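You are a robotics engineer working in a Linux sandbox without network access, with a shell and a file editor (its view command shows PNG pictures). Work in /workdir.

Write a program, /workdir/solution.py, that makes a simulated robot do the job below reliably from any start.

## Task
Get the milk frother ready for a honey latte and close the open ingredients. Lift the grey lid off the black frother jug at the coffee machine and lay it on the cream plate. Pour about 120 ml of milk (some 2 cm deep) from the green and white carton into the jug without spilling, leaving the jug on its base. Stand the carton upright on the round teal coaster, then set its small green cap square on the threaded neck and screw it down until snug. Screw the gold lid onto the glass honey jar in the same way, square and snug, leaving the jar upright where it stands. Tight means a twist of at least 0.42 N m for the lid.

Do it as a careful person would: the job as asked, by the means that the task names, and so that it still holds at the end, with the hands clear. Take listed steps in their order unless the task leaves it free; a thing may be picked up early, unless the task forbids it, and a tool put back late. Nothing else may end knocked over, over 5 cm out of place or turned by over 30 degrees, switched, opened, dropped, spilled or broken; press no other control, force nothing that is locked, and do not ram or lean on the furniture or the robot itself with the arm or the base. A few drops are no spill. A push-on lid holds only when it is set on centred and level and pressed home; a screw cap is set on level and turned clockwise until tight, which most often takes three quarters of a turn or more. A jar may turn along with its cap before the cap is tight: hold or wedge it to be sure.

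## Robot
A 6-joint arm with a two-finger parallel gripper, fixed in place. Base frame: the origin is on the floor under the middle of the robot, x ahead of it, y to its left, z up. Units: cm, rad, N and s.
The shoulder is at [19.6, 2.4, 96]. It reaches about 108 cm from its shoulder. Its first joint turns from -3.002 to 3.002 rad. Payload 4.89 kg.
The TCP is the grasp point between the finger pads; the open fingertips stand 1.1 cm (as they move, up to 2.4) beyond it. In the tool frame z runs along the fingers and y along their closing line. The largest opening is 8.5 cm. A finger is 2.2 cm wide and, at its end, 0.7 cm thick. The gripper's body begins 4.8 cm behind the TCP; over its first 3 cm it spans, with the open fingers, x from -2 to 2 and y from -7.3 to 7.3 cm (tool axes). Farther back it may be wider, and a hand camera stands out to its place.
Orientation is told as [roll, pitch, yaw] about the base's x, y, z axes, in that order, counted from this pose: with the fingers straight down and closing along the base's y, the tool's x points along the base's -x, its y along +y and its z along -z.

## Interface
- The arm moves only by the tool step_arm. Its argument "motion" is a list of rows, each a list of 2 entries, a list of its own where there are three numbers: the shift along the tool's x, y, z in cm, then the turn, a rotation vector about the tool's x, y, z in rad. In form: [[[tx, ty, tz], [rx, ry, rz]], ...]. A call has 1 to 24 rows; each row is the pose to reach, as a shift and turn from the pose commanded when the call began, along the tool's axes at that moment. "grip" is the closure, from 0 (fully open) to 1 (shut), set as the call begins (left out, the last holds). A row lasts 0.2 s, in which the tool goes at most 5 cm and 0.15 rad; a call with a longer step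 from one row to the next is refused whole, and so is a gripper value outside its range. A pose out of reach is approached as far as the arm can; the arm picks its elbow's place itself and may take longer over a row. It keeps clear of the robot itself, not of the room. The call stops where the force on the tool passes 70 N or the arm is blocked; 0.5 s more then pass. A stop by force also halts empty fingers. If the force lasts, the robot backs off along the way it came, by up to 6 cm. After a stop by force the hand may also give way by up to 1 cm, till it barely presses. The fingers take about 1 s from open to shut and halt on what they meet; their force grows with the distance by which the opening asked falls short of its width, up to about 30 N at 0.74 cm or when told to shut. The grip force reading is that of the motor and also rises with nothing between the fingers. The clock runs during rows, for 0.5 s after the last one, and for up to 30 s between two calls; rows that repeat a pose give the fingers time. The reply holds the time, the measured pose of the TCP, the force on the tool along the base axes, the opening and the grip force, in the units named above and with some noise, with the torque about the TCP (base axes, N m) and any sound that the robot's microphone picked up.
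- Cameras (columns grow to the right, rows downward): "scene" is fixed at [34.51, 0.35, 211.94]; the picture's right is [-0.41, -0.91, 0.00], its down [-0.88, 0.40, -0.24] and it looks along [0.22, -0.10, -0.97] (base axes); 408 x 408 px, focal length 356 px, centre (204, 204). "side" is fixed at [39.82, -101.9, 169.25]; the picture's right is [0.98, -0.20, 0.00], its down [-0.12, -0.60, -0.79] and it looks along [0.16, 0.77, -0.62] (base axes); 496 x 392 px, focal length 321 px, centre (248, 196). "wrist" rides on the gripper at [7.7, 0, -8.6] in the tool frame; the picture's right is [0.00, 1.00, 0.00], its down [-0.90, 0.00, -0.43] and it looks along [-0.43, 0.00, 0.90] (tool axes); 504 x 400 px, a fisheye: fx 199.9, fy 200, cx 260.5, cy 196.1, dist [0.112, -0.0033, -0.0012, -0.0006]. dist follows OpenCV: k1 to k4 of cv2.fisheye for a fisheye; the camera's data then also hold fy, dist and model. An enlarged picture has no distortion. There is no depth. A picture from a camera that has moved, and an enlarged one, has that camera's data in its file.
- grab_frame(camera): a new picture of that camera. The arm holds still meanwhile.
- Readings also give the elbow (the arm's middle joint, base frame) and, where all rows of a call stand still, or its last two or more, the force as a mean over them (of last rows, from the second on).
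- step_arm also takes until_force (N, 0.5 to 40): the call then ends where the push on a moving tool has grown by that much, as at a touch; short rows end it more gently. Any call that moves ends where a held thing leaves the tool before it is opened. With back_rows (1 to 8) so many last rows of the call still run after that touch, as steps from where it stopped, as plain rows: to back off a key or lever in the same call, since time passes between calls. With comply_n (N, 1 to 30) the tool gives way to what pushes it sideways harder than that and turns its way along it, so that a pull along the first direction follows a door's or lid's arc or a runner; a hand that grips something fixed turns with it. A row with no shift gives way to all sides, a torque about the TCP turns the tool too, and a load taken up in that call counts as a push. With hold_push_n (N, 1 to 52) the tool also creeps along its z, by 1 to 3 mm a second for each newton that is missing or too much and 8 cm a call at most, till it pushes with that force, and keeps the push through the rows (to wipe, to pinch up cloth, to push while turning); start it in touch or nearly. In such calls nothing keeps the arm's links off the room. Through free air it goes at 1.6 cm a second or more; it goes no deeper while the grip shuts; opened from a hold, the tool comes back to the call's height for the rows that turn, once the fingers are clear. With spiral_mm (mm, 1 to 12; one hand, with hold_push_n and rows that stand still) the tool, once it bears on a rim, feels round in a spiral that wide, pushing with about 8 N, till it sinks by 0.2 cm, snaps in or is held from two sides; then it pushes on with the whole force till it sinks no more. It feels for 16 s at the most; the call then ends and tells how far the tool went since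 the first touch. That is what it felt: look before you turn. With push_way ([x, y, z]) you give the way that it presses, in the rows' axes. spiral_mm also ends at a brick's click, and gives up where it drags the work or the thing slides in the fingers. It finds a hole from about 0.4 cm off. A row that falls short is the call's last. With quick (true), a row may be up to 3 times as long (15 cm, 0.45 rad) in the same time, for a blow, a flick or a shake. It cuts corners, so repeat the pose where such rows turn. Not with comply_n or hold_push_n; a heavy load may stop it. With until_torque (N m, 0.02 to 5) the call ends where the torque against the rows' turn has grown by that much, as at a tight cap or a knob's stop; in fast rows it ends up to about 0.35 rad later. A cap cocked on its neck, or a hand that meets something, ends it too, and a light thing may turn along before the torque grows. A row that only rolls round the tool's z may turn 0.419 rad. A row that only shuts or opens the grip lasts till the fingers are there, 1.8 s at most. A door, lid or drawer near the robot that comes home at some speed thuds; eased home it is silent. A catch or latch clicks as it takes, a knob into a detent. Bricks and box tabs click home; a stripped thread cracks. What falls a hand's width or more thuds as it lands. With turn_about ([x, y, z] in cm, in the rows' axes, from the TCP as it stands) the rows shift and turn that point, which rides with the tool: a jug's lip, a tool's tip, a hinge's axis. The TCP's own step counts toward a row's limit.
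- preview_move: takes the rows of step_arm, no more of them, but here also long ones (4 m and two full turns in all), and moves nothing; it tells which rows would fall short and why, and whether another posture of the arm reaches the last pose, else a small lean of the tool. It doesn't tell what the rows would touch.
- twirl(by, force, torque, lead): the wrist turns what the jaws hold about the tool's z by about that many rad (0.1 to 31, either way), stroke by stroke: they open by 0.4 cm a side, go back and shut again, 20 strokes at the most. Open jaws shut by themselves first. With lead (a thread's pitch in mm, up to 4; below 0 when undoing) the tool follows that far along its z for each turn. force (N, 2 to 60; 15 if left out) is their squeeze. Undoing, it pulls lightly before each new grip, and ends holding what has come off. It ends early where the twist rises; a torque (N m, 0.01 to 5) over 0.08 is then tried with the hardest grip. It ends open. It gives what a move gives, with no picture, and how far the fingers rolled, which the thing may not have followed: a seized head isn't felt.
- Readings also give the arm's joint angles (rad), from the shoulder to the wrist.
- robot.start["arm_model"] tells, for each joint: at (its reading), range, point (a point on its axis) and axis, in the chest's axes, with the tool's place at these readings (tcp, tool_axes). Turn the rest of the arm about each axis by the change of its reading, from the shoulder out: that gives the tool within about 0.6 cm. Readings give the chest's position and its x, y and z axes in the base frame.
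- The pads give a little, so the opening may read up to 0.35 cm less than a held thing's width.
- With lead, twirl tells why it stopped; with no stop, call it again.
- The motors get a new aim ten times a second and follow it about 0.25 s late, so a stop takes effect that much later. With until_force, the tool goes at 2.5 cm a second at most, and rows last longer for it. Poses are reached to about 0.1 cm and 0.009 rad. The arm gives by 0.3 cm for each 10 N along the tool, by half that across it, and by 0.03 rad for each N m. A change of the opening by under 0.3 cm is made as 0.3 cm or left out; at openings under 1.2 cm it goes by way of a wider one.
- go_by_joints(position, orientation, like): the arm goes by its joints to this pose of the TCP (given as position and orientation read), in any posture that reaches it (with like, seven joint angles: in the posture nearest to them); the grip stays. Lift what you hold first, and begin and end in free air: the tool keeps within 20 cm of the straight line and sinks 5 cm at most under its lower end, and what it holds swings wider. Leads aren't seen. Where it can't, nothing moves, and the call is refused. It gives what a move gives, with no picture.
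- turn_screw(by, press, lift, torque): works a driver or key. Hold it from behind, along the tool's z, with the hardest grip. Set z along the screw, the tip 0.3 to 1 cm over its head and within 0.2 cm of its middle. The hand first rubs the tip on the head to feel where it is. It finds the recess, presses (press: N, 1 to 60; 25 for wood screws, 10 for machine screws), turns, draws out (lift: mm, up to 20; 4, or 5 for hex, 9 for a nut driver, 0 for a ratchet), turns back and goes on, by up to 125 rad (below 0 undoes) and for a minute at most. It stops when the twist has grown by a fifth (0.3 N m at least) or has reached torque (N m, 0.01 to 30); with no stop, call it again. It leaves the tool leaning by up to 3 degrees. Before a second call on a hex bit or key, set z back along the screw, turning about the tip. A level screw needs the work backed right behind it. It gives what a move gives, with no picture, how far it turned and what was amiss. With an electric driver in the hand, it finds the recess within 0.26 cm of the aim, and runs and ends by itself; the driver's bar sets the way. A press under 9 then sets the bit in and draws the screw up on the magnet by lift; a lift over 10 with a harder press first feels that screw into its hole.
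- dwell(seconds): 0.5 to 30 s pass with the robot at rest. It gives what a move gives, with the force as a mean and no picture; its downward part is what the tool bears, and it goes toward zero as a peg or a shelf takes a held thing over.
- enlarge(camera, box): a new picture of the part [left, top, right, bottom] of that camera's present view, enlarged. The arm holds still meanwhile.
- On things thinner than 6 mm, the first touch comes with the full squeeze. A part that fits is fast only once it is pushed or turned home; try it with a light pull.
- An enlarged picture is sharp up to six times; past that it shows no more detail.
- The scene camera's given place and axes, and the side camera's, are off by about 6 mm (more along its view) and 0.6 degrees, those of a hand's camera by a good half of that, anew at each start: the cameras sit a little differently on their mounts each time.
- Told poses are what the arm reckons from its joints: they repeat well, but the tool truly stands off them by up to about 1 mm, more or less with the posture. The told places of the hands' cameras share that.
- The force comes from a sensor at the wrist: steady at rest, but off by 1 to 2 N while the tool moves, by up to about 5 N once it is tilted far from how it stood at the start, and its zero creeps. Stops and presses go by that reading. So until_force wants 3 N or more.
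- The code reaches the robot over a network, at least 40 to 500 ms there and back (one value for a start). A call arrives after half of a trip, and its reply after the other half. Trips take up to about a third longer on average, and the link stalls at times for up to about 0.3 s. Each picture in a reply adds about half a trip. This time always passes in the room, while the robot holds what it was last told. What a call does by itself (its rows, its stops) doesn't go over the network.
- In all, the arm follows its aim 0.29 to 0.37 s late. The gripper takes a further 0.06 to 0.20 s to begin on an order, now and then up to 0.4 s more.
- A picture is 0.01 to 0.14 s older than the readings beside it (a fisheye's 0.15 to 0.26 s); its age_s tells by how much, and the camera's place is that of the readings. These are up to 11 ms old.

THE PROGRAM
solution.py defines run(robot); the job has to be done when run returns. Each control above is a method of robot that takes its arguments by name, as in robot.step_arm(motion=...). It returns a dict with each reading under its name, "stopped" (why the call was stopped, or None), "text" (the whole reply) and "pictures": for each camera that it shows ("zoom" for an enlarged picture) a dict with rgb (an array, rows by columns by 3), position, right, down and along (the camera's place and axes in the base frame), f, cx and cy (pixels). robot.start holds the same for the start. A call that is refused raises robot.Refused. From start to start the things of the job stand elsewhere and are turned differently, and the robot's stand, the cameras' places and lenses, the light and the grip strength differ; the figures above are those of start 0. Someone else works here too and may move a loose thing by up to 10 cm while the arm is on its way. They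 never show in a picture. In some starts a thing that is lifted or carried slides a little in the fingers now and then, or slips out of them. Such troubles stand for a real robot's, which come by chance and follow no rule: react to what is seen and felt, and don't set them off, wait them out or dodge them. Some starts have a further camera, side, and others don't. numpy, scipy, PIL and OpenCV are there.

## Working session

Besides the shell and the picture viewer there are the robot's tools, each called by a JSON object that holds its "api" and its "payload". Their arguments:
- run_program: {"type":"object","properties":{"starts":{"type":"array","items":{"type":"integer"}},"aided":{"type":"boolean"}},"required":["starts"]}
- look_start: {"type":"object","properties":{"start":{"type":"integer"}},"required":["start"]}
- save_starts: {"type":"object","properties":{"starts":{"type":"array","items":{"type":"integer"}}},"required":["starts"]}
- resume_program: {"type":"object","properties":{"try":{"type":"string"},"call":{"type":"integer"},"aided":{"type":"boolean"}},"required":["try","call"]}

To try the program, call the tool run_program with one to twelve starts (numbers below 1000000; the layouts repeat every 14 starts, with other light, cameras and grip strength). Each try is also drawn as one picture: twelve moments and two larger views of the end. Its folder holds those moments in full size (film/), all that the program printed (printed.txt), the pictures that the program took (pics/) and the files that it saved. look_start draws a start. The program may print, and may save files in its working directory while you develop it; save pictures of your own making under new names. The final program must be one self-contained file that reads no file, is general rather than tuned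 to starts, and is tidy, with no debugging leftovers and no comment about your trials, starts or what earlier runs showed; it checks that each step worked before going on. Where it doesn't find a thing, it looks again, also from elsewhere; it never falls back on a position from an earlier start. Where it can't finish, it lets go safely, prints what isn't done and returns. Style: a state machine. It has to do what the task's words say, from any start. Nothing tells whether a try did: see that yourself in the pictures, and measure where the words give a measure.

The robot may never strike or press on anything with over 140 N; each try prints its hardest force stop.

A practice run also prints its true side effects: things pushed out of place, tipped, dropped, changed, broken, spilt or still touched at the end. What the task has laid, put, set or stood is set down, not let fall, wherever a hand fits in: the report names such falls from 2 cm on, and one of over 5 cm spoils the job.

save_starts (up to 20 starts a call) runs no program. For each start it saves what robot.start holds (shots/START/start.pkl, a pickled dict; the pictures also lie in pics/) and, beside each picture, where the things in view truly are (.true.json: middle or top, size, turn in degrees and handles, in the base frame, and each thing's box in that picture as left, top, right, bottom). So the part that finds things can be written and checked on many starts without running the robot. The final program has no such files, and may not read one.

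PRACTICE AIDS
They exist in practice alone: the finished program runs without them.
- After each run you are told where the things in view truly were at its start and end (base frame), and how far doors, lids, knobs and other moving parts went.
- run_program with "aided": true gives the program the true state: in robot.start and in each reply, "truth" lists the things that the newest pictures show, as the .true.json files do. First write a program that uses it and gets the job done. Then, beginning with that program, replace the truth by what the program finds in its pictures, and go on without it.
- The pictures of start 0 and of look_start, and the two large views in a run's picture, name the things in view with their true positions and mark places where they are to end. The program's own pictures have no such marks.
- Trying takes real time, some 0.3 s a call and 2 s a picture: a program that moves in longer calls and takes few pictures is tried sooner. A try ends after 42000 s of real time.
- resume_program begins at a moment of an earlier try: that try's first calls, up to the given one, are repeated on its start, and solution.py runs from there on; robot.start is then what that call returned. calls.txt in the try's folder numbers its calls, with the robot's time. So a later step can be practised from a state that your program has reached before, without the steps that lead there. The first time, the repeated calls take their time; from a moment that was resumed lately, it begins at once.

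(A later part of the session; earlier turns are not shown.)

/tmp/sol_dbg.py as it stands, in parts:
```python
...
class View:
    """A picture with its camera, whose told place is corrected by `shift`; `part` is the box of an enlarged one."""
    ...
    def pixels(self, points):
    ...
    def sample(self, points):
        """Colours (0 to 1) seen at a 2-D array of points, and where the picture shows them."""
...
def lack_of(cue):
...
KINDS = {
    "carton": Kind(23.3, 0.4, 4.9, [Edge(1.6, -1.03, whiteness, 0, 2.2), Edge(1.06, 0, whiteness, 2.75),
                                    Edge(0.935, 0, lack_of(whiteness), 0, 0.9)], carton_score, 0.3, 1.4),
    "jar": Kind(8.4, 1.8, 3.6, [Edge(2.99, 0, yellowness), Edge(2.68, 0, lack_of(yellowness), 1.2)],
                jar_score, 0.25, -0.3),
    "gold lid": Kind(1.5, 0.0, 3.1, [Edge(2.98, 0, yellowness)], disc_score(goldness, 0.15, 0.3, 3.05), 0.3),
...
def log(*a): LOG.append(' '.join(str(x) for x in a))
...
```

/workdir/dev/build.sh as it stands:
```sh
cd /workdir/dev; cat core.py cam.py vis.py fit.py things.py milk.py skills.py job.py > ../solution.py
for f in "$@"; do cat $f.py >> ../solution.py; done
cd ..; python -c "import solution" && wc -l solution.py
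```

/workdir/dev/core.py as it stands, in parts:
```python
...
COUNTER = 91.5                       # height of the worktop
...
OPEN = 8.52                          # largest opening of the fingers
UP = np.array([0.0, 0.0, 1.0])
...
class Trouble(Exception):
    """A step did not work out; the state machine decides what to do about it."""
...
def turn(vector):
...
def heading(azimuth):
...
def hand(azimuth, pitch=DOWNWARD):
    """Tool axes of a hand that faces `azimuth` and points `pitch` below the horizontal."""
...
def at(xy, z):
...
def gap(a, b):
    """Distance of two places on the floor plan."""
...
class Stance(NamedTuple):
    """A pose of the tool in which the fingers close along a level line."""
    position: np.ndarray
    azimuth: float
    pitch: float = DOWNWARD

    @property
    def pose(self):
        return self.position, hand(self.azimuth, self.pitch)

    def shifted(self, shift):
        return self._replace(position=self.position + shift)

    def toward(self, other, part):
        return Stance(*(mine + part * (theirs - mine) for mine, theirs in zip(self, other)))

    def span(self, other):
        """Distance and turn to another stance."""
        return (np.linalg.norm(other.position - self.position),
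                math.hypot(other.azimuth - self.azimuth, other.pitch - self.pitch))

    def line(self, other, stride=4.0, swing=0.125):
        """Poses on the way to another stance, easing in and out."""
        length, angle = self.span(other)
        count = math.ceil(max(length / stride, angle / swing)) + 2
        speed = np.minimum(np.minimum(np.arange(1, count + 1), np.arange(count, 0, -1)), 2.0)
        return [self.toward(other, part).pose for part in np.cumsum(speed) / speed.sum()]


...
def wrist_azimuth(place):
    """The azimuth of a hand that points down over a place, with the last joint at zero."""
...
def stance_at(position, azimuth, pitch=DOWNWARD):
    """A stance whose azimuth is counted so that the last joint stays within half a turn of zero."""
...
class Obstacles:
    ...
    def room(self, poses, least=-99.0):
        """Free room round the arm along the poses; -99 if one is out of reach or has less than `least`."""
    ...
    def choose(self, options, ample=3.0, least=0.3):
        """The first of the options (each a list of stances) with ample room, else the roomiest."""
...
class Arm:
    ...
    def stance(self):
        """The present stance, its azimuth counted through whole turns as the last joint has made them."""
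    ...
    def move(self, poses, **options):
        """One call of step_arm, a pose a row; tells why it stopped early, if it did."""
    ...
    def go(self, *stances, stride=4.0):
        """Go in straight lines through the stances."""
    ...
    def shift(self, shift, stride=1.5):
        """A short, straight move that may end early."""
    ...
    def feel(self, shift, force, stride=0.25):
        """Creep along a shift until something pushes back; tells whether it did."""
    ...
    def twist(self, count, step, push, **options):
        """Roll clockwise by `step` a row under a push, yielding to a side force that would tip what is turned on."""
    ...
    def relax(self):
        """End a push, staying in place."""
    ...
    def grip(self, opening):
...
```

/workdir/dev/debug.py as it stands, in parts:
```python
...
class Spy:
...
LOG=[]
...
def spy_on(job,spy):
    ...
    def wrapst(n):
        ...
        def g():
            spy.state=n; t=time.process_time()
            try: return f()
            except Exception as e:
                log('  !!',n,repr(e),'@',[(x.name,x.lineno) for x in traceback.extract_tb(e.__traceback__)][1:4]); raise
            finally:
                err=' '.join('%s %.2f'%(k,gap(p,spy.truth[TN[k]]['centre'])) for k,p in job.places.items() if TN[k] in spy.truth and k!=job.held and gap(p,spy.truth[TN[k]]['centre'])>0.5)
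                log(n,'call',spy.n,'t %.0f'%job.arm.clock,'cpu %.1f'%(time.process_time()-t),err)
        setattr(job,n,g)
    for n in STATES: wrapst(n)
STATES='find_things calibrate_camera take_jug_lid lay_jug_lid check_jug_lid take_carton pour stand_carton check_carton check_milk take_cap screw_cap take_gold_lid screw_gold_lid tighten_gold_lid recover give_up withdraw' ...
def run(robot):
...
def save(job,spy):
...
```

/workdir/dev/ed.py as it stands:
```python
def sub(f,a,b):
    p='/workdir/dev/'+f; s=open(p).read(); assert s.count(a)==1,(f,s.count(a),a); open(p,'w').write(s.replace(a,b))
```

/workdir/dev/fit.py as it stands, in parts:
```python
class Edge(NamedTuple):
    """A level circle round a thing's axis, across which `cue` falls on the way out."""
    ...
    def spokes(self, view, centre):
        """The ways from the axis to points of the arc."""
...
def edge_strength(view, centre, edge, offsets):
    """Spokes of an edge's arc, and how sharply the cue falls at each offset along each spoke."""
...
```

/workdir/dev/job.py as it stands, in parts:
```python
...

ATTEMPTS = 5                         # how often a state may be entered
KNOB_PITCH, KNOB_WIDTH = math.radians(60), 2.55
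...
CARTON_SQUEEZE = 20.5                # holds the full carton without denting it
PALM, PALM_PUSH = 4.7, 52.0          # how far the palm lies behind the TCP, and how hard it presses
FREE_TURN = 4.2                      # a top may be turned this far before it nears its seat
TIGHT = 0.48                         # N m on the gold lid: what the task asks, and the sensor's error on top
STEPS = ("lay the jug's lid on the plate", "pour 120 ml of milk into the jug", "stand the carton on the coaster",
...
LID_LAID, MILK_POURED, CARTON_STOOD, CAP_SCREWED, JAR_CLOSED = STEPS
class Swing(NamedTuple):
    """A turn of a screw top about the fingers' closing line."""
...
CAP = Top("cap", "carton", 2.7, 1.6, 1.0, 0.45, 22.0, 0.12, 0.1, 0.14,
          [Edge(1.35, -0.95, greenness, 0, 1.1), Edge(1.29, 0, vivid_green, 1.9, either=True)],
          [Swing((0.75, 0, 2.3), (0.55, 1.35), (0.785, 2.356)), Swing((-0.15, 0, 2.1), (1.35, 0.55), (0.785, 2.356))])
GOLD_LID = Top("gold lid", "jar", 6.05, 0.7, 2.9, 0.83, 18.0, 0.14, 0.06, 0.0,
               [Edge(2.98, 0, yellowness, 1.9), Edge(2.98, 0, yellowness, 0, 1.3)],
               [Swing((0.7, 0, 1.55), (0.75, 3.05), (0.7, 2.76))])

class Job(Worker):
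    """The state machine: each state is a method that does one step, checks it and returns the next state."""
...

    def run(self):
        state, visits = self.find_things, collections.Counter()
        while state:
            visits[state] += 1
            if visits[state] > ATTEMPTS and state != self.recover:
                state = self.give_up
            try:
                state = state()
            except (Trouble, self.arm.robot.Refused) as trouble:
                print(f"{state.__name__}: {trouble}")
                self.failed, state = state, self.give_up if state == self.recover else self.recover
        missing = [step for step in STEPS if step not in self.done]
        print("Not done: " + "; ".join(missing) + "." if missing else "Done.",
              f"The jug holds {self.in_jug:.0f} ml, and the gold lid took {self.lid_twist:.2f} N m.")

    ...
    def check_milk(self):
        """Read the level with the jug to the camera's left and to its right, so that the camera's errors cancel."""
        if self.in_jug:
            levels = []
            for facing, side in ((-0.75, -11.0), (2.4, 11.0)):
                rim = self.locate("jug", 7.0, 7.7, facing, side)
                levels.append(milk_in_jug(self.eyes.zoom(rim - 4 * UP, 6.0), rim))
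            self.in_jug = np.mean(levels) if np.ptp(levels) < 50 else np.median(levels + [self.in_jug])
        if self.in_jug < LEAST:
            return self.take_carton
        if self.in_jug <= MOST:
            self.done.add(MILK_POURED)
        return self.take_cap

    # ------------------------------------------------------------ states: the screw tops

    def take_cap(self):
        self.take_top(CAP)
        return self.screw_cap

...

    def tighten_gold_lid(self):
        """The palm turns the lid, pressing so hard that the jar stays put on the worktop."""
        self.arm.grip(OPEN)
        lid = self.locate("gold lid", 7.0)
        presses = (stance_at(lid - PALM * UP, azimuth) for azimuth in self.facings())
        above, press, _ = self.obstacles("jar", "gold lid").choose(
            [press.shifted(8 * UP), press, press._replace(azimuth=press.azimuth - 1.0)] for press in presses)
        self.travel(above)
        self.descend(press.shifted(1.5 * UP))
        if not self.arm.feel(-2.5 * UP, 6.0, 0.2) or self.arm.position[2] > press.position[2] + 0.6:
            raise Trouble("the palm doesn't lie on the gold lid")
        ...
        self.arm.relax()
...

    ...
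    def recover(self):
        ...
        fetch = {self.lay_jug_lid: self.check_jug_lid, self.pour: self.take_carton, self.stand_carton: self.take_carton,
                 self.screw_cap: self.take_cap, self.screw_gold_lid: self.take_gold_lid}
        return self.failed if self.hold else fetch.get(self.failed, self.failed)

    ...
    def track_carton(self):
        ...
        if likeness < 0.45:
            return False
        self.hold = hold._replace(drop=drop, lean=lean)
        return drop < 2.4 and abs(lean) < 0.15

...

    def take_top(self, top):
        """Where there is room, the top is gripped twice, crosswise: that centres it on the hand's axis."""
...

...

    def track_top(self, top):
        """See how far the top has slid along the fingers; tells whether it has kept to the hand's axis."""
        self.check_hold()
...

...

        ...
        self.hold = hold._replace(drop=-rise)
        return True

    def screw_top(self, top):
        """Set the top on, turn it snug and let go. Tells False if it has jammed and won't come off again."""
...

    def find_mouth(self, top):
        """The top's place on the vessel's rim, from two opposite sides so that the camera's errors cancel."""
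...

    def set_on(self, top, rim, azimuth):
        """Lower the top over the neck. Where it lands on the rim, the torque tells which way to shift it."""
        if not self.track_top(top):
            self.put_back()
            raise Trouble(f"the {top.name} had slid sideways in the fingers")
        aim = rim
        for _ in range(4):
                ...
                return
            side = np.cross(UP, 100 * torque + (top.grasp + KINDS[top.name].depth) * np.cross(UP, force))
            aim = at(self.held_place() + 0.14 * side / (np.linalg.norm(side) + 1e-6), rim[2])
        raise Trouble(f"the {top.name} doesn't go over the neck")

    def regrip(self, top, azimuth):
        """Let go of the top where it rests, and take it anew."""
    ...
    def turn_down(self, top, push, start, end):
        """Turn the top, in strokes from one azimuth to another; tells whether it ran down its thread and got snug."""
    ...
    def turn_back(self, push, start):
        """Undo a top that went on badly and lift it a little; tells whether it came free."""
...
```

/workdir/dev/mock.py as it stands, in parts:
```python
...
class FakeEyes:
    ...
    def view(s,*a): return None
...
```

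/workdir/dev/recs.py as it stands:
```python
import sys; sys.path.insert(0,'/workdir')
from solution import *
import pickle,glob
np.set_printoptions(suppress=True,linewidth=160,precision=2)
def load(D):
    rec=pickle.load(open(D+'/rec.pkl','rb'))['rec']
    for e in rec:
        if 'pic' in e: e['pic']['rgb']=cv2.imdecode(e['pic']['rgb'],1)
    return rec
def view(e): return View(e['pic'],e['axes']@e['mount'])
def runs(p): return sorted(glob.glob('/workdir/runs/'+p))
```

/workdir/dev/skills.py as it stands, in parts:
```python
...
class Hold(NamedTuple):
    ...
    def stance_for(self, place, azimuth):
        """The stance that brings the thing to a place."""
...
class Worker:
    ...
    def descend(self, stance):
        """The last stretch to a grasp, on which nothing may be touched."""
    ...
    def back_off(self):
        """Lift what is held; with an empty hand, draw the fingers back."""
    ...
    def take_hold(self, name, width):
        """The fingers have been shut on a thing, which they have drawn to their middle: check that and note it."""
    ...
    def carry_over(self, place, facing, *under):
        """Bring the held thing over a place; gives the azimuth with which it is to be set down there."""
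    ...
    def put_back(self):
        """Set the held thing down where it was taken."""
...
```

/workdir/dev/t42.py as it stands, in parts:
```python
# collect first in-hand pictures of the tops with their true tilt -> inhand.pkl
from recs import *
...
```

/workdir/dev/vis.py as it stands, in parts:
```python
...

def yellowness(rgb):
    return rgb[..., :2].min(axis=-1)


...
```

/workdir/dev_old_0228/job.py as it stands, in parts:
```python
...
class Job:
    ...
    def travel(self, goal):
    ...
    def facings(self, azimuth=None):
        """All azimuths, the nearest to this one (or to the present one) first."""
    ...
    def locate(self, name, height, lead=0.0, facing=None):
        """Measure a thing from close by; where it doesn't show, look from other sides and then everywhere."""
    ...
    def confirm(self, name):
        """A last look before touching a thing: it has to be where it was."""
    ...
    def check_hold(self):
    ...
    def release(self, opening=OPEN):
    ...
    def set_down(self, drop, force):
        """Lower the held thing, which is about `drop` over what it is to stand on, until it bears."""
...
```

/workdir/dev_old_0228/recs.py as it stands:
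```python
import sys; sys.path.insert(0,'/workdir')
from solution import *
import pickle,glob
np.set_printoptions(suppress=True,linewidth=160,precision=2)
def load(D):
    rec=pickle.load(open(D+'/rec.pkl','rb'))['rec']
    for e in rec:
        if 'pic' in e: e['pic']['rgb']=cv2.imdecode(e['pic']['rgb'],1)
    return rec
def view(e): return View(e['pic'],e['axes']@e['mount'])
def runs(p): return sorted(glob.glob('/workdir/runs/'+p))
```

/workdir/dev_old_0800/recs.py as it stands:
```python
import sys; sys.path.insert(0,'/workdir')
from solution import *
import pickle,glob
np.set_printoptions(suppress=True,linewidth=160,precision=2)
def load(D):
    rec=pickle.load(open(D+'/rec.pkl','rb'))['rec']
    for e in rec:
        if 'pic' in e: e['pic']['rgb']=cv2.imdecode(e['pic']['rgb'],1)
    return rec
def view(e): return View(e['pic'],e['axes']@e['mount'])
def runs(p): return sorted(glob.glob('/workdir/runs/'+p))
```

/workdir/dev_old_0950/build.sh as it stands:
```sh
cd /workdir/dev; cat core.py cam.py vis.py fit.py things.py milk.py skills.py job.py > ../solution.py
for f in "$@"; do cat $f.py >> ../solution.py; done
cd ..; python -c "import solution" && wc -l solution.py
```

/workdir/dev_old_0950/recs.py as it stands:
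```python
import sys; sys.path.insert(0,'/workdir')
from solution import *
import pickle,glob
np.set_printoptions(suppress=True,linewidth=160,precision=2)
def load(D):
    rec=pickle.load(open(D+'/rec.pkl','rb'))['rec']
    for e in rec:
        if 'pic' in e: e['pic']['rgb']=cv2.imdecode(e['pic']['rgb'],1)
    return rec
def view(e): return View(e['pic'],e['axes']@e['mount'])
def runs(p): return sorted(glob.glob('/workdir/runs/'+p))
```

```bash
cd /workdir/dev && cat > t43.py <<'EOF'
from recs import *
O=pickle.load(open('inhand.pkl','rb'))
for o in O:
    p=dict(o['pic']); p['rgb']=cv2.imdecode(p['rgb'],1); o['v']=View(p,o['shift'])
def feat(o,e,w,step):
    _,s=edge_strength(o['v'],o['origin'],e,np.arange(-w,w+1e-6,step))
    return 100*np.median(s.max(axis=1))
for name,cands in (('gold lid',[(r,h,w,st) for r,h in((2.75,0),(2.7,0),(2.65,0),(2.8,-1.35)) for w in (0.15,0.2,0.25) for st in(0.01,0.02)]),
                   ('cap',[(r,h,w,st) for r,h in((1.1,0),(1.1,-0.9),(0.9,-0.9),(0.85,-0.6),(0.8,-0.8),(0.95,-0.6),(0.75,-0.9)) for w in (0.1,0.15) for st in(0.005,0.01,0.02)])):
    res=[]
    for r,h,w,st in cands:
        for cue,either,cn in ((lack_of(lightness),False,'rise'),(lightness,False,'fall'),(lightness,True,'either')):
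            for near in (1.8,2.3):
                e=Edge(r,h,cue,near,either=either)
                a=[feat(o,e,w,st) for o in O if o['name']==name and o['tilt']<90]; b=[feat(o,e,w,st) for o in O if o['name']==name and o['tilt']>90]
                res.append((round(min(b)/max(a),2),r,h,w,st,cn,near,round(max(a),2),round(min(b),2),round(np.median(a),2),round(np.median(b),2)))
    print(name)
    for x in sorted(res)[::-1][:9]: print(*x)
EOF
python t43.py
```

```text
gold lid
1.72 2.8 -1.35 0.15 0.02 either 1.8 0.3 0.52 0.14 0.93
1.61 2.8 -1.35 0.2 0.02 either 2.3 0.34 0.55 0.13 0.76
1.61 2.8 -1.35 0.15 0.02 either 2.3 0.29 0.47 0.12 0.75
1.58 2.8 -1.35 0.2 0.02 either 1.8 0.35 0.56 0.15 0.94
1.54 2.8 -1.35 0.25 0.02 either 1.8 0.38 0.58 0.16 0.94
1.52 2.8 -1.35 0.25 0.02 either 2.3 0.36 0.55 0.13 0.75
1.29 2.8 -1.35 0.2 0.01 either 2.3 0.35 0.46 0.12 0.6
1.25 2.8 -1.35 0.25 0.01 either 2.3 0.37 0.46 0.12 0.61
1.24 2.8 -1.35 0.25 0.01 either 1.8 0.4 0.5 0.13 0.82
cap
7.8 0.9 -0.9 0.15 0.02 fall 2.3 0.51 3.99 0.19 4.67
7.2 0.85 -0.6 0.15 0.02 either 2.3 0.59 4.25 0.31 4.49
7.18 0.9 -0.9 0.15 0.01 fall 2.3 0.6 4.33 0.22 4.84
6.72 0.85 -0.6 0.1 0.01 either 1.8 0.65 4.34 0.29 4.82
6.44 0.9 -0.9 0.15 0.01 fall 1.8 0.63 4.06 0.24 5.51
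6.36 0.85 -0.6 0.1 0.02 either 1.8 0.58 3.67 0.3 4.37
6.05 0.85 -0.6 0.15 0.01 either 2.3 0.72 4.34 0.31 4.92
6.04 0.85 -0.6 0.15 0.02 either 1.8 0.69 4.18 0.38 5.21
6.02 0.8 -0.8 0.15 0.02 fall 1.8 0.6 3.6 0.19 4.15
```

```bash
cd /workdir/dev && cat > t45.py <<'EOF'
from recs import *
O=pickle.load(open('inhand.pkl','rb')); ims=[]
for o in O:
    if o['name']!='gold lid' or o['tilt']<90: continue
    p=dict(o['pic']); p['rgb']=cv2.imdecode(p['rgb'],1); v=View(p,o['shift'])
    a=p['rgb'][...,::-1].copy()
    for r,h,c in((2.98,0,(0,0,255)),(2.8,-1.35,(255,0,0))):
        for q in v.pixels(o['origin']+h*UP+r*Edge(r,h,None).spokes(v,o['origin']))[::2]: cv2.circle(a,tuple(int(x) for x in q),1,c,-1)
    a=cv2.resize(a,(320,320),interpolation=cv2.INTER_AREA)[20:260]; cv2.putText(a,o['run'][-2:]+' %d'%o['n'],(2,12),0,0.4,(0,0,255),1); ims.append(a.copy())
cv2.imwrite('m.png',np.vstack([np.hstack(ims[i:i+4]) for i in range(0,12,4)]))
EOF
python t45.py
```

```text
(no output)
```

View /workdir/dev/m.png

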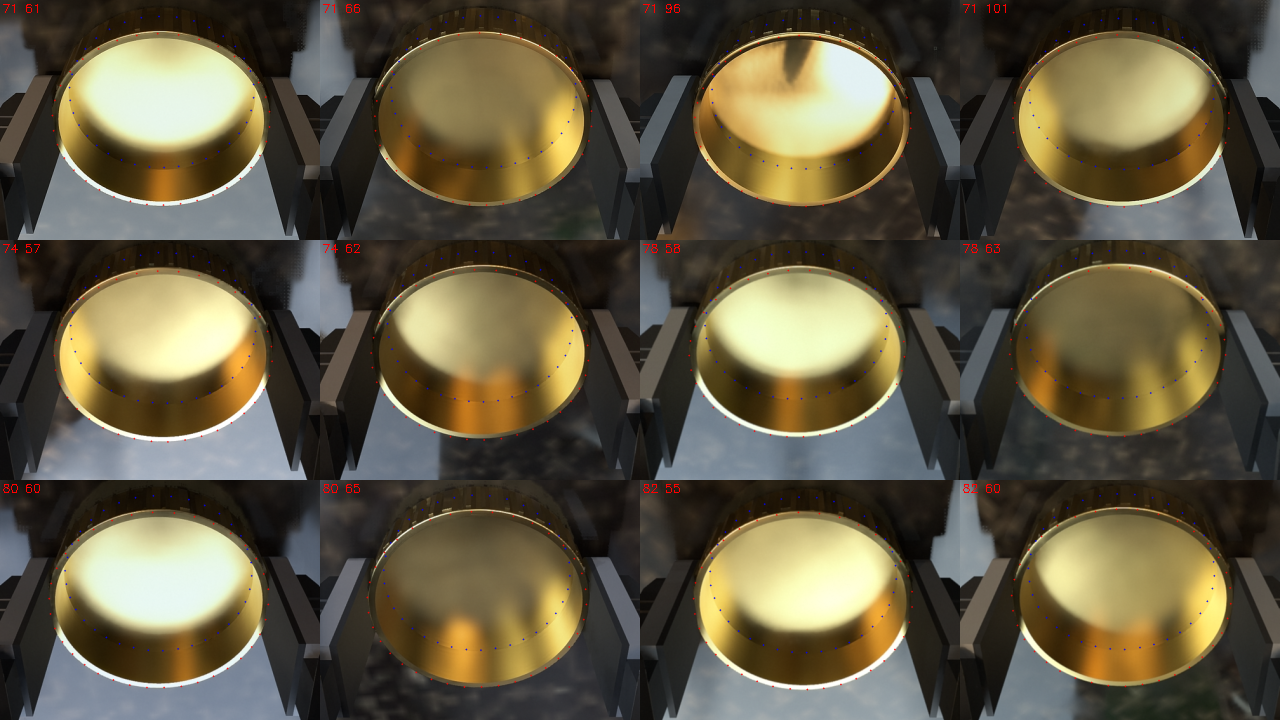

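```bash
cd /workdir/dev && cat > t43.py <<'EOF'
from recs import *
O=pickle.load(open('inhand.pkl','rb'))
for o in O:
    p=dict(o['pic']); p['rgb']=cv2.imdecode(p['rgb'],1); o['v']=View(p,o['shift'])
def pale(rgb): return rgb.min(axis=-1)/(rgb.max(axis=-1)+0.02)
def feat(o,e,w):
    sp=e.spokes(o['v'],o['origin'])
    inner,outer=(e.cue(o['v'].sample((o['origin']+e.height*UP+(e.radius+k*w)*sp)[None])[0]) for k in(-1,1))
    return np.median(inner-outer)
def feat2(o,e,w):
    _,s=edge_strength(o['v'],o['origin'],e,np.linspace(-w,w,15))
    return np.median(s.max(axis=1))
for name,cands in (('gold lid',[(r,-1.35,w) for r in (2.0,2.3,2.6,2.8) for w in (0.3,0.5,0.8,1.0)]),
                   ('cap',[(r,-0.9,w) for r in(0.8,0.9,1.0,1.1) for w in (0.15,0.25,0.35)])):
    res=[]
    for r,h,w in cands:
        for cue,cn in ((pale,'pale'),(lightness,'light')):
            for near in (1.8,2.3):
              for f in (feat,feat2):
                e=Edge(r,h,cue,near)
                a=[f(o,e,w) for o in O if o['name']==name and o['tilt']<90]; b=[f(o,e,w) for o in O if o['name']==name and o['tilt']>90]
                res.append((round((min(b)-max(a))/np.median(b),2),f.__name__,r,h,w,cn,near,*[round(float(x),3) for x in(max(a),min(b),np.median(a),np.median(b))]))
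    print(name)
    for x in sorted(res)[::-1][:8]: print(*x)
EOF
python t43.py
```

```text
gold lid
74.51 feat 2.8 -1.35 0.3 light 2.3 0.043 -0.097 -0.001 -0.002
3.46 feat 2.8 -1.35 0.3 light 1.8 0.042 -0.065 0.003 -0.031
0.23 feat 2.0 -1.35 0.5 pale 1.8 0.091 0.176 -0.013 0.371
0.2 feat2 2.0 -1.35 0.5 pale 1.8 0.01 0.019 0.0 0.044
0.2 feat2 2.0 -1.35 0.3 pale 1.8 0.006 0.011 0.0 0.029
0.19 feat 2.0 -1.35 0.3 pale 1.8 0.057 0.109 -0.008 0.278
0.18 feat 2.0 -1.35 0.8 pale 1.8 0.136 0.214 -0.021 0.426
0.17 feat2 2.0 -1.35 0.8 pale 1.8 0.017 0.026 0.0 0.056
cap
0.8 feat2 1.0 -0.9 0.15 pale 2.3 0.005 0.045 0.002 0.051
0.78 feat2 0.9 -0.9 0.15 pale 2.3 0.005 0.042 0.001 0.048
0.76 feat2 0.9 -0.9 0.15 pale 1.8 0.005 0.044 0.001 0.052
0.75 feat2 1.0 -0.9 0.15 light 2.3 0.006 0.043 0.002 0.049
0.73 feat2 1.0 -0.9 0.15 pale 1.8 0.007 0.044 0.002 0.052
0.73 feat2 0.9 -0.9 0.15 light 2.3 0.006 0.039 0.002 0.046
0.72 feat2 1.0 -0.9 0.25 pale 2.3 0.007 0.035 0.002 0.038
0.71 feat2 1.0 -0.9 0.25 light 2.3 0.008 0.034 0.002 0.037
```

```bash
cd /workdir/dev && cat > t43.py <<'EOF'
from recs import *
O=pickle.load(open('inhand.pkl','rb'))
for o in O:
    p=dict(o['pic']); p['rgb']=cv2.imdecode(p['rgb'],1); o['v']=View(p,o['shift'])
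def lp(rgb): return np.log((rgb.min(axis=-1)+0.02)/(rgb.max(axis=-1)+0.02))
def lb(rgb): return np.log(rgb.min(axis=-1)+0.02)
def feat(o,r0,r1,h0,h1,cue,near):
    sp=Edge(1,0,None,near).spokes(o['v'],o['origin'])
    inner,outer=(cue(o['v'].sample((o['origin']+h*UP+r*sp)[None])[0]) for r,h in((r0,h0),(r1,h1)))
    return np.median(inner-outer)
for name,cands in (('gold lid',[(r0,r1,-1.35,h1) for r0 in (1.0,1.5,1.8) for r1,h1 in ((2.4,-1.35),(2.7,-1.35),(2.8,-1.0),(2.8,-0.5))]),
                   ('cap',[(r0,r1,-0.9,h1) for r0 in(0.4,0.6,0.7) for r1,h1 in ((1.1,-0.9),(1.15,-0.7),(1.15,-0.5),(1.15,-0.3))])):
    res=[]
    for c in cands:
        for cue,cn in ((lp,'lp'),(lb,'lb'),(lightness,'light')):
            for near in (1.5,1.9,2.3):
                a=[feat(o,*c,cue,near) for o in O if o['name']==name and o['tilt']<90]; b=[feat(o,*c,cue,near) for o in O if o['name']==name and o['tilt']>90]
                if np.median(b)>0: res.append((round((min(b)-max(a))/np.median(b),2),*c,cn,near,*[round(float(x),3) for x in(max(a),min(b),np.median(a),np.median(b))]))
    print(name)
    for x in sorted(res)[::-1][:8]: print(*x)
EOF
python t43.py
```

```text
gold lid
0.48 1.5 2.4 -1.35 -1.35 lp 1.5 0.061 0.319 -0.027 0.541
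0.48 1.0 2.4 -1.35 -1.35 lp 1.5 0.075 0.357 -0.041 0.582
0.43 1.0 2.4 -1.35 -1.35 lp 1.9 0.111 0.401 -0.037 0.68
0.39 1.8 2.4 -1.35 -1.35 lp 1.5 0.055 0.235 -0.016 0.459
0.34 1.5 2.4 -1.35 -1.35 lp 1.9 0.133 0.354 -0.022 0.645
0.34 1.0 2.4 -1.35 -1.35 lp 2.3 0.159 0.421 -0.031 0.762
0.33 1.5 2.4 -1.35 -1.35 lp 2.3 0.164 0.4 -0.02 0.709
0.33 1.0 2.7 -1.35 -1.35 lp 1.5 0.124 0.391 -0.045 0.802
cap
0.81 0.7 1.15 -0.9 -0.7 lb 1.9 0.14 0.906 -0.033 0.946
0.79 0.7 1.15 -0.9 -0.7 lb 2.3 0.14 0.894 -0.039 0.957
0.68 0.6 1.15 -0.9 -0.7 lb 2.3 0.155 1.064 -0.052 1.346
0.63 0.7 1.15 -0.9 -0.3 lp 1.9 0.13 0.566 -0.013 0.695
0.63 0.7 1.15 -0.9 -0.5 lp 2.3 0.103 0.473 -0.012 0.591
0.63 0.7 1.15 -0.9 -0.7 lb 1.5 0.151 0.79 0.001 1.021
0.62 0.7 1.15 -0.9 -0.5 lb 2.3 0.192 0.757 -0.067 0.91
0.62 0.7 1.15 -0.9 -0.7 lp 2.3 0.09 0.455 -0.019 0.59
```

```bash
cd /workdir/dev && cat > t43.py <<'EOF'
from recs import *
O=pickle.load(open('inhand.pkl','rb'))
for o in O:
    p=dict(o['pic']); p['rgb']=cv2.imdecode(p['rgb'],1); o['v']=View(p,o['shift'])
def lp(rgb): return np.log((rgb.min(axis=-1)+0.02)/(rgb.max(axis=-1)+0.02))
def feat(o,k0,k1,kd,near):
    kind=KINDS[o['name']]
    sp=Edge(1,0,None,near).spokes(o['v'],o['origin'])
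    rgb,_=o['v'].sample(o['origin']-kd*kind.depth*UP+kind.radius*np.array([k0,k1])[:,None,None]*sp)
    a,b=lp(rgb); return np.median(a-b)
for k0,k1,kd,near in ((0.45,0.8,0.9,1.5),(0.4,0.8,0.9,1.5),(0.4,0.8,1.0,1.5),(0.35,0.85,1.0,1.5),(0.4,0.85,0.9,1.5),(0.4,0.85,1,1.3)):
    s=[k0,k1,kd,near]
    for name in ('gold lid','cap'):
        a=[feat(o,k0,k1,kd,near) for o in O if o['name']==name and o['tilt']<90]; b=[feat(o,k0,k1,kd,near) for o in O if o['name']==name and o['tilt']>90]
        s+=['|',np.sort(a)[-3:],np.sort(b)[:3]]
    print(*s)
EOF
python t43.py
```

```text
0.45 0.8 0.9 1.5 | [0.02 0.03 0.07] [0.33 0.35 0.41] | [0.04 0.04 0.06] [0.1  0.14 0.24]
0.4 0.8 0.9 1.5 | [0.04 0.04 0.07] [0.34 0.37 0.41] | [0.05 0.06 0.06] [0.1  0.18 0.23]
0.4 0.8 1.0 1.5 | [0.04 0.05 0.06] [0.33 0.34 0.38] | [0.03 0.03 0.04] [0.21 0.28 0.35]
0.35 0.85 1.0 1.5 | [0.06 0.08 0.08] [0.39 0.4  0.43] | [0.05 0.05 0.07] [0.18 0.22 0.26]
0.4 0.85 0.9 1.5 | [0.04 0.04 0.13] [0.37 0.38 0.45] | [0.04 0.07 0.08] [0.27 0.29 0.32]
0.4 0.85 1 1.3 | [0.04 0.05 0.1 ] [0.37 0.37 0.41] | [0.05 0.05 0.05] [0.18 0.19 0.25]
```

```bash
cd /workdir/dev
python t41.py '02[3-8]_*' | tr ';' '\n' | grep app | cut -c1-170
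```

```text
023_start47 cap 123 app 0.50 drop 0.32 true z 115.7 off(tool) [-0.09 -0.11] side [0.2 0.3] F [ 0.2  1.3 10.2]
023_start47 gold 159 app 0.86 drop -0.68 true z 101.2 off(tool) [0. 0.] side [-2.5 -0.7] F [0.6 0.  8.8]
 023_start48 gold 157 app 0.38 drop -0.22 true z 101.5 off(tool) [-0.08  0.06] side [-1.1 -8.9] F [ 0.6 -1.2 -0.7]
023_start48 gold 161 app 0.06 drop -0.04 true z 102.0 off(tool) [0.05 0.22] side [-0.5  2.4] F [-0.5  0.9  7.5]
 023_start50 cap 127 app 0.49 drop 0.62 true z 115.7 off(tool) [0. 0.] side [-1.3  0.8] F [ 0.3 -0.7 11.8]
023_start50 gold 168 app 0.86 drop -1.12 true z 101.2 off(tool) [0. 0.] side [-1.4  1.3] F [-0.6  0.   9.5]
023_start51 cap 230 app 0.47 drop -0.36 true z 115.7 off(tool) [-0.1  -0.02] side [ 0.3 -0.4] F [-0.7  0.8  8.3]
 025_start53 gold 215 app 0.85 drop -1.14 true z 101.2 off(tool) [0. 0.] side [-1.  -0.5] F [-1.3 -0.1  8.1]
 025_start57 cap 127 app 0.50 drop 0.24 true z 115.7 off(tool) [-0.1  -0.02] side [-0.8 -0.3] F [-0.5  1.1  8.5]
025_start57 gold 164 app 0.75 drop 1.34 true z 102.1 off(tool) [-0.92 -0.  ] side [2.  2.8] F [-0.7  1.1  7.7]
 027_start59 cap 160 app 0.01 drop 0.03 true z 116.1 off(tool) [0.1  0.03] side [1.3 1.2] F [-0.1  0.5  7.7]
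 027_start61 gold 203 app 0.03 drop -0.22 true z 101.8 off(tool) [-0.18  0.09] side [-3.2  1.1] F [ 0.8 -0.9  5.9]
 027_start63 gold 207 app 0.85 drop -0.57 true z 101.2 off(tool) [0. 0.] side [0.1 0.3] F [-0.4  0.4  8.3]
 027_start65 cap 157 app 0.46 drop -0.27 true z 115.7 off(tool) [0. 0.] side [ 0.4 -0.6] F [0.4 0.7 7.9]
 027_start66 cap 165 app 0.42 drop 0.18 true z 115.7 off(tool) [0. 0.] side [-0.7  1.9] F [-0.9 -0.8  9.8]
 028_start62 gold 184 app 0.30 drop -0.47 true z 101.8 off(tool) [0.06 0.08] side [1.6 2.2] F [-1.   0.7  5.8]
028_start62 gold 188 app 0.21 drop -0.72 true z 101.7 off(tool) [0. 0.] side [-4.5  8.2] F [ 0.3  0.3 -0.2]
028_start62 gold 192 app 0.74 drop -0.72 true z 101.2 off(tool) [0. 0.] side [-0.2  0.2] F [-2.2 -1.3 10. ]
 028_start67 cap 128 app -0.04 drop -0.05 true z 116.1 off(tool) [-0.1  -0.03] side [-0.7  1.1] F [ 0.6 -0.3 10.1]
 028_start68 cap 127 app 0.48 drop 0.23 true z 115.7 off(tool) [0. 0.] side [-1.   0.8] F [-1.2 -1.5  8.4]
```

```bash
cd /workdir/dev && python - <<'EOF'
from ed import sub
import re
s=open('job.py').read()
def cut(a,b):
    global s
    i=s.index(a); j=s.index(b,i); s=s[:i]+s[j:]
cut('    def take_cap(self):','    def tighten_gold_lid(self):')
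cut('    def take_top(self, top):','    def track_top(self, top):')
cut('    def screw_top(self, top):','    def find_mouth(self, top):')
open('job.py','w').write(s)
sub('job.py','''    def tighten_gold_lid(self):
''','''    def take_top(self):
        """Where there is room, the top is gripped twice, crosswise: that centres it on the hand's axis."""
        top = self.top
        self.arm.grip(top.width + 2.4)
        place = self.locate(top.name, 20.0)
        above, grasp, crosswise = self.plan_grasp(top, place)
        self.travel(above)
        self.descend(grasp.shifted(self.confirm(top.name) - place))
        self.arm.grip(0.0)
        self.take_hold(top.name, top.width)
        if crosswise.azimuth != grasp.azimuth:
            self.regrip(top, crosswise.azimuth)
        self.arm.shift(5 * UP)
        self.check_hold()
        return self.lay_top_aside if grasp.pitch == SLANT or self.upside_down() else self.screw_top

    def lay_top_aside(self):
        """A top that sits badly in the fingers is laid on a free spot, and turned over there if need be."""
        top, upside_down = self.top, self.upside_down()
        spots = [np.array([x, y, COUNTER]) for x in range(46, 75, 7) for y in range(-50, 0, 7)]
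        stances = self.obstacles().choose(
            [stance for swing in top.swings for stance in swing.stances(spot, azimuth)]
            for spot in sorted(spots, key=lambda spot: gap(spot, self.arm.position)) for azimuth in self.facings())
        position, axes = stances[0].pose
        place = at(position + axes @ top.swings[0].middle, COUNTER + KINDS[top.name].depth)
        self.set_down(place, self.carry_over(place, stances[0].azimuth))
        if upside_down:
            self.turn_over(top, place, stances)
        return self.take_top

    def screw_top(self):
        """Set the top on, turn it snug and let go."""
        top = self.top
        rim = self.find_mouth(top)
        middle = wrist_azimuth(rim)
        strokes = [(middle + 2.85, 5.75)] + [(middle + first, 2.6) for first in np.arange(2.85, -0.3, -0.5)]
        above, start, end = self.obstacles(top.vessel).choose(
            [start.shifted(height * UP), start, start._replace(azimuth=start.azimuth - sweep)]
            for azimuth, sweep in strokes for start in [self.hold.stance_for(rim, azimuth)] for height in (2.5, 1.5))
        self.travel(above)
        if not self.set_on(top, rim, start.azimuth):
            self.arm.relax()
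            self.arm.go(above, stride=1.0)
            return self.lay_top_aside
        if abs(self.hold.drop) > 0.25:
            self.regrip(top, start.azimuth)
        push = min(top.push, 0.63 * self.strength)
        snug = self.turn_down(top, push, start.azimuth, end.azimuth)
        if snug:
            self.arm.twist(8, top.last / 8, push)
        elif self.turn_back(push, start.azimuth):
            raise Trouble(f"the {top.name} didn't go on square")
        self.arm.relax()
        self.release(1.5)
        self.back_off()
        if not snug:
            return self.give_up
        if top is GOLD_LID:
            return self.tighten_gold_lid
        del self.places["cap"]
        self.done.add(CAP_SCREWED)
        return self.take_top

    def tighten_gold_lid(self):
''')
sub('job.py','''    def track_top(self, top):
''','''    def plan_grasp(self, top, place):
        """Stances over the top, at it and crosswise to that; beside something tall, the hand leans away from it."""
        obstacles = self.obstacles(top.name, *([top.vessel] if place[2] > COUNTER + 5 else []))
        with contextlib.suppress(Trouble):
            grasps = [stance_at(place + top.grasp * UP, azimuth) for azimuth in self.facings()]
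            return obstacles.choose(
                [grasp.shifted(5 * UP), grasp, grasp._replace(azimuth=grasp.azimuth + angle)]
                for angles in ((math.pi / 2, -math.pi / 2), (0.0,)) for grasp in grasps for angle in angles)
        middle, in_hand = place - KINDS[top.name].depth / 2 * UP, np.multiply(top.swings[0].middle, [-1, 1, 1])
        grasps = [stance_at(middle - hand(azimuth, SLANT) @ in_hand, azimuth, SLANT) for azimuth in self.facings()]
        return obstacles.choose([grasp.shifted(5 * UP), grasp, grasp] for grasp in grasps)

    def upside_down(self):
        """A top that has fallen may lie open side up: then its inner wall shows, deeper in colour than its floor."""
        hold, kind = self.hold, KINDS[self.held]
        spokes = kind.radius * Edge(0, 0, paleness, 1.5).spokes(hold.view, hold.origin)
        rgb, _ = hold.view.sample(hold.origin - kind.depth * UP + np.array([0.4 * spokes, 0.8 * spokes]))
        floor, wall = paleness(rgb)
        return self.failed is not None and np.median(floor - wall) > 0.14

    def turn_over(self, top, place, stances):
        """Go through a top's swings: the cap stands on its edge in between, and the gold lid topples at the end."""
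        self.travel(stances[0].shifted(5 * UP))
        for first in range(0, len(stances), 4):
            grasp, lifted, swung, rest = stances[first:first + 4]
            self.arm.go(grasp.shifted(UP), stride=2.0)
            self.descend(grasp)
            self.arm.grip(0.0)
            self.take_hold(top.name, top.width)
            self.arm.go(lifted, swung, rest.shifted(1.2 * UP), stride=1.5)
            self.arm.feel(-1.2 * UP, 4.0, 0.15)
            self.release(1.5)
            self.places[top.name] = place.copy()
            self.arm.shift(UP)
        self.arm.go(rest.shifted(6 * UP), Stance(place + 9 * UP, rest.azimuth), stride=2.0)

    def track_top(self, top):
''')
sub('job.py','''        """Lower the top over the neck. Where it lands on the rim, the torque tells which way to shift it."""
        if not self.track_top(top):
            self.put_back()
            raise Trouble(f"the {top.name} had slid sideways in the fingers")
''','''        """Lower the top; tells whether it went over the neck. On the rim, the torque tells which way to shift it."""
        if not self.track_top(top):
            return False
''')
sub('job.py','''                return
            side = np.cross''','''                return True
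            side = np.cross''')
sub('job.py','''        raise Trouble(f"the {top.name} doesn't go over the neck")
''','''        return False
''')
sub('job.py','''        return self.take_cap
''','''        return self.take_top
''')
sub('job.py','''                 self.screw_cap: self.take_cap, self.screw_gold_lid: self.take_gold_lid}''','''                 self.lay_top_aside: self.take_top, self.screw_top: self.take_top}''')
sub('job.py','''    def run(self):
        state, visits = self.find_things, collections.Counter()
        while state:
            visits[state] += 1
            if visits[state] > ATTEMPTS and state != self.recover:
''','''    @property
    def top(self):
        """The screw top whose turn it is."""
        return GOLD_LID if CAP_SCREWED in self.done else CAP

    def run(self):
        state, visits = self.find_things, collections.Counter()
        while state:
            visits[state, self.top.name] += 1
            if visits[state, self.top.name] > ATTEMPTS and state != self.recover:
''')
sub('job.py','ATTEMPTS = 5 ','ATTEMPTS = 7 ')
sub('job.py','''PALM, PALM_PUSH''','''SLANT = math.radians(135)            # pitch of a hand that fetches a top from beside something tall
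PALM, PALM_PUSH''')
sub('job.py','Swing((0.7, 0, 1.55), (0.75, 3.05), (0.7, 2.76))','Swing((0.6, 0, 1.6), (0.75, 3.05), (0.7, 2.76))')
sub('vis.py','''def yellowness(rgb):''','''def paleness(rgb):
    return np.log((rgb.min(axis=-1) + 0.02) / (rgb.max(axis=-1) + 0.02))


def yellowness(rgb):''')
sub('debug.py',"take_cap screw_cap take_gold_lid screw_gold_lid","take_top lay_top_aside screw_top")
sub('debug.py',"""            spy.state=n; t=time.process_time()""","""            spy.state=st=n.replace('top',job.top.name.replace(' ','_')); t=time.process_time()""")
sub('debug.py',"log(n,'call'","log(st,'call'")
EOF
cat > drops.py <<'EOF'


# dev: skip to the tops, and throw each top once while it is carried
def run(robot):
    spy=Spy(robot); job=Job(spy); spy.job=job
    rng=np.random.default_rng(int(robot.start['joint angles'][0]*1e4)%1000+int(robot.start['pictures']['wrist']['rgb'][::7,::7].sum())%100000)
    job.take_jug_lid=lambda: (setattr(job,'strength',30.0),job.take_carton)[1]
    def take_jug_lid():
        job.arm.grip(0.0); job.arm.rest(5); job.strength=job.arm.squeeze; job.arm.grip(OPEN); job.done.add(LID_LAID); job.done.add(MILK_POURED); job.in_jug=120.0
        return job.take_carton
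    job.take_jug_lid=take_jug_lid
    def check_milk(): return job.take_top
    job.check_milk=check_milk
    thrown=set(); find=job.find_mouth; out=[]
    def find_mouth(top):
        if top.name not in thrown:
            thrown.add(top.name)
            for _ in range(60):
                p=at(job.places[top.vessel],job.places[top.vessel][2]+(5 if top is CAP else 10))+rng.uniform(6,16)*heading(rng.uniform(0,6.3))
                g=job.hold.stance_for(p,job.arm.stance.azimuth)
                if p[0]>job.places['jug'][0]-30 and p[1]>-64 and job.obstacles().room([g.pose])>1 and gap(p,job.places['plate'])>14 and p[1]<job.places['jug'][1]-12: break
            job.travel(g)
            a=job.arm; pose=a.aim
            a.move([(pose[0],pose[1]@turn([0,0.1*k,0])) for k in range(1,rng.integers(2,6))]); a.grip(top.width+1.0); a.rest(5); a.grip(0.0); a.go(g)
            job.check_hold()
        return find(top)
    job.find_mouth=find_mouth
    spy_on(job,spy)
    try: job.run()
    except Exception as e: log(traceback.format_exc()); print('CRASH',repr(e))
    print(' '.join(l.split()[0] for l in LOG if l.split()[0].endswith(('cap','gold_lid','aside'))).replace('_gold_lid','G').replace('_cap','C'))
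    save(job,spy)
EOF
sh build.sh debug drops; awk 'length>120' job.py vis.py
```

```text
1712 solution.py
```

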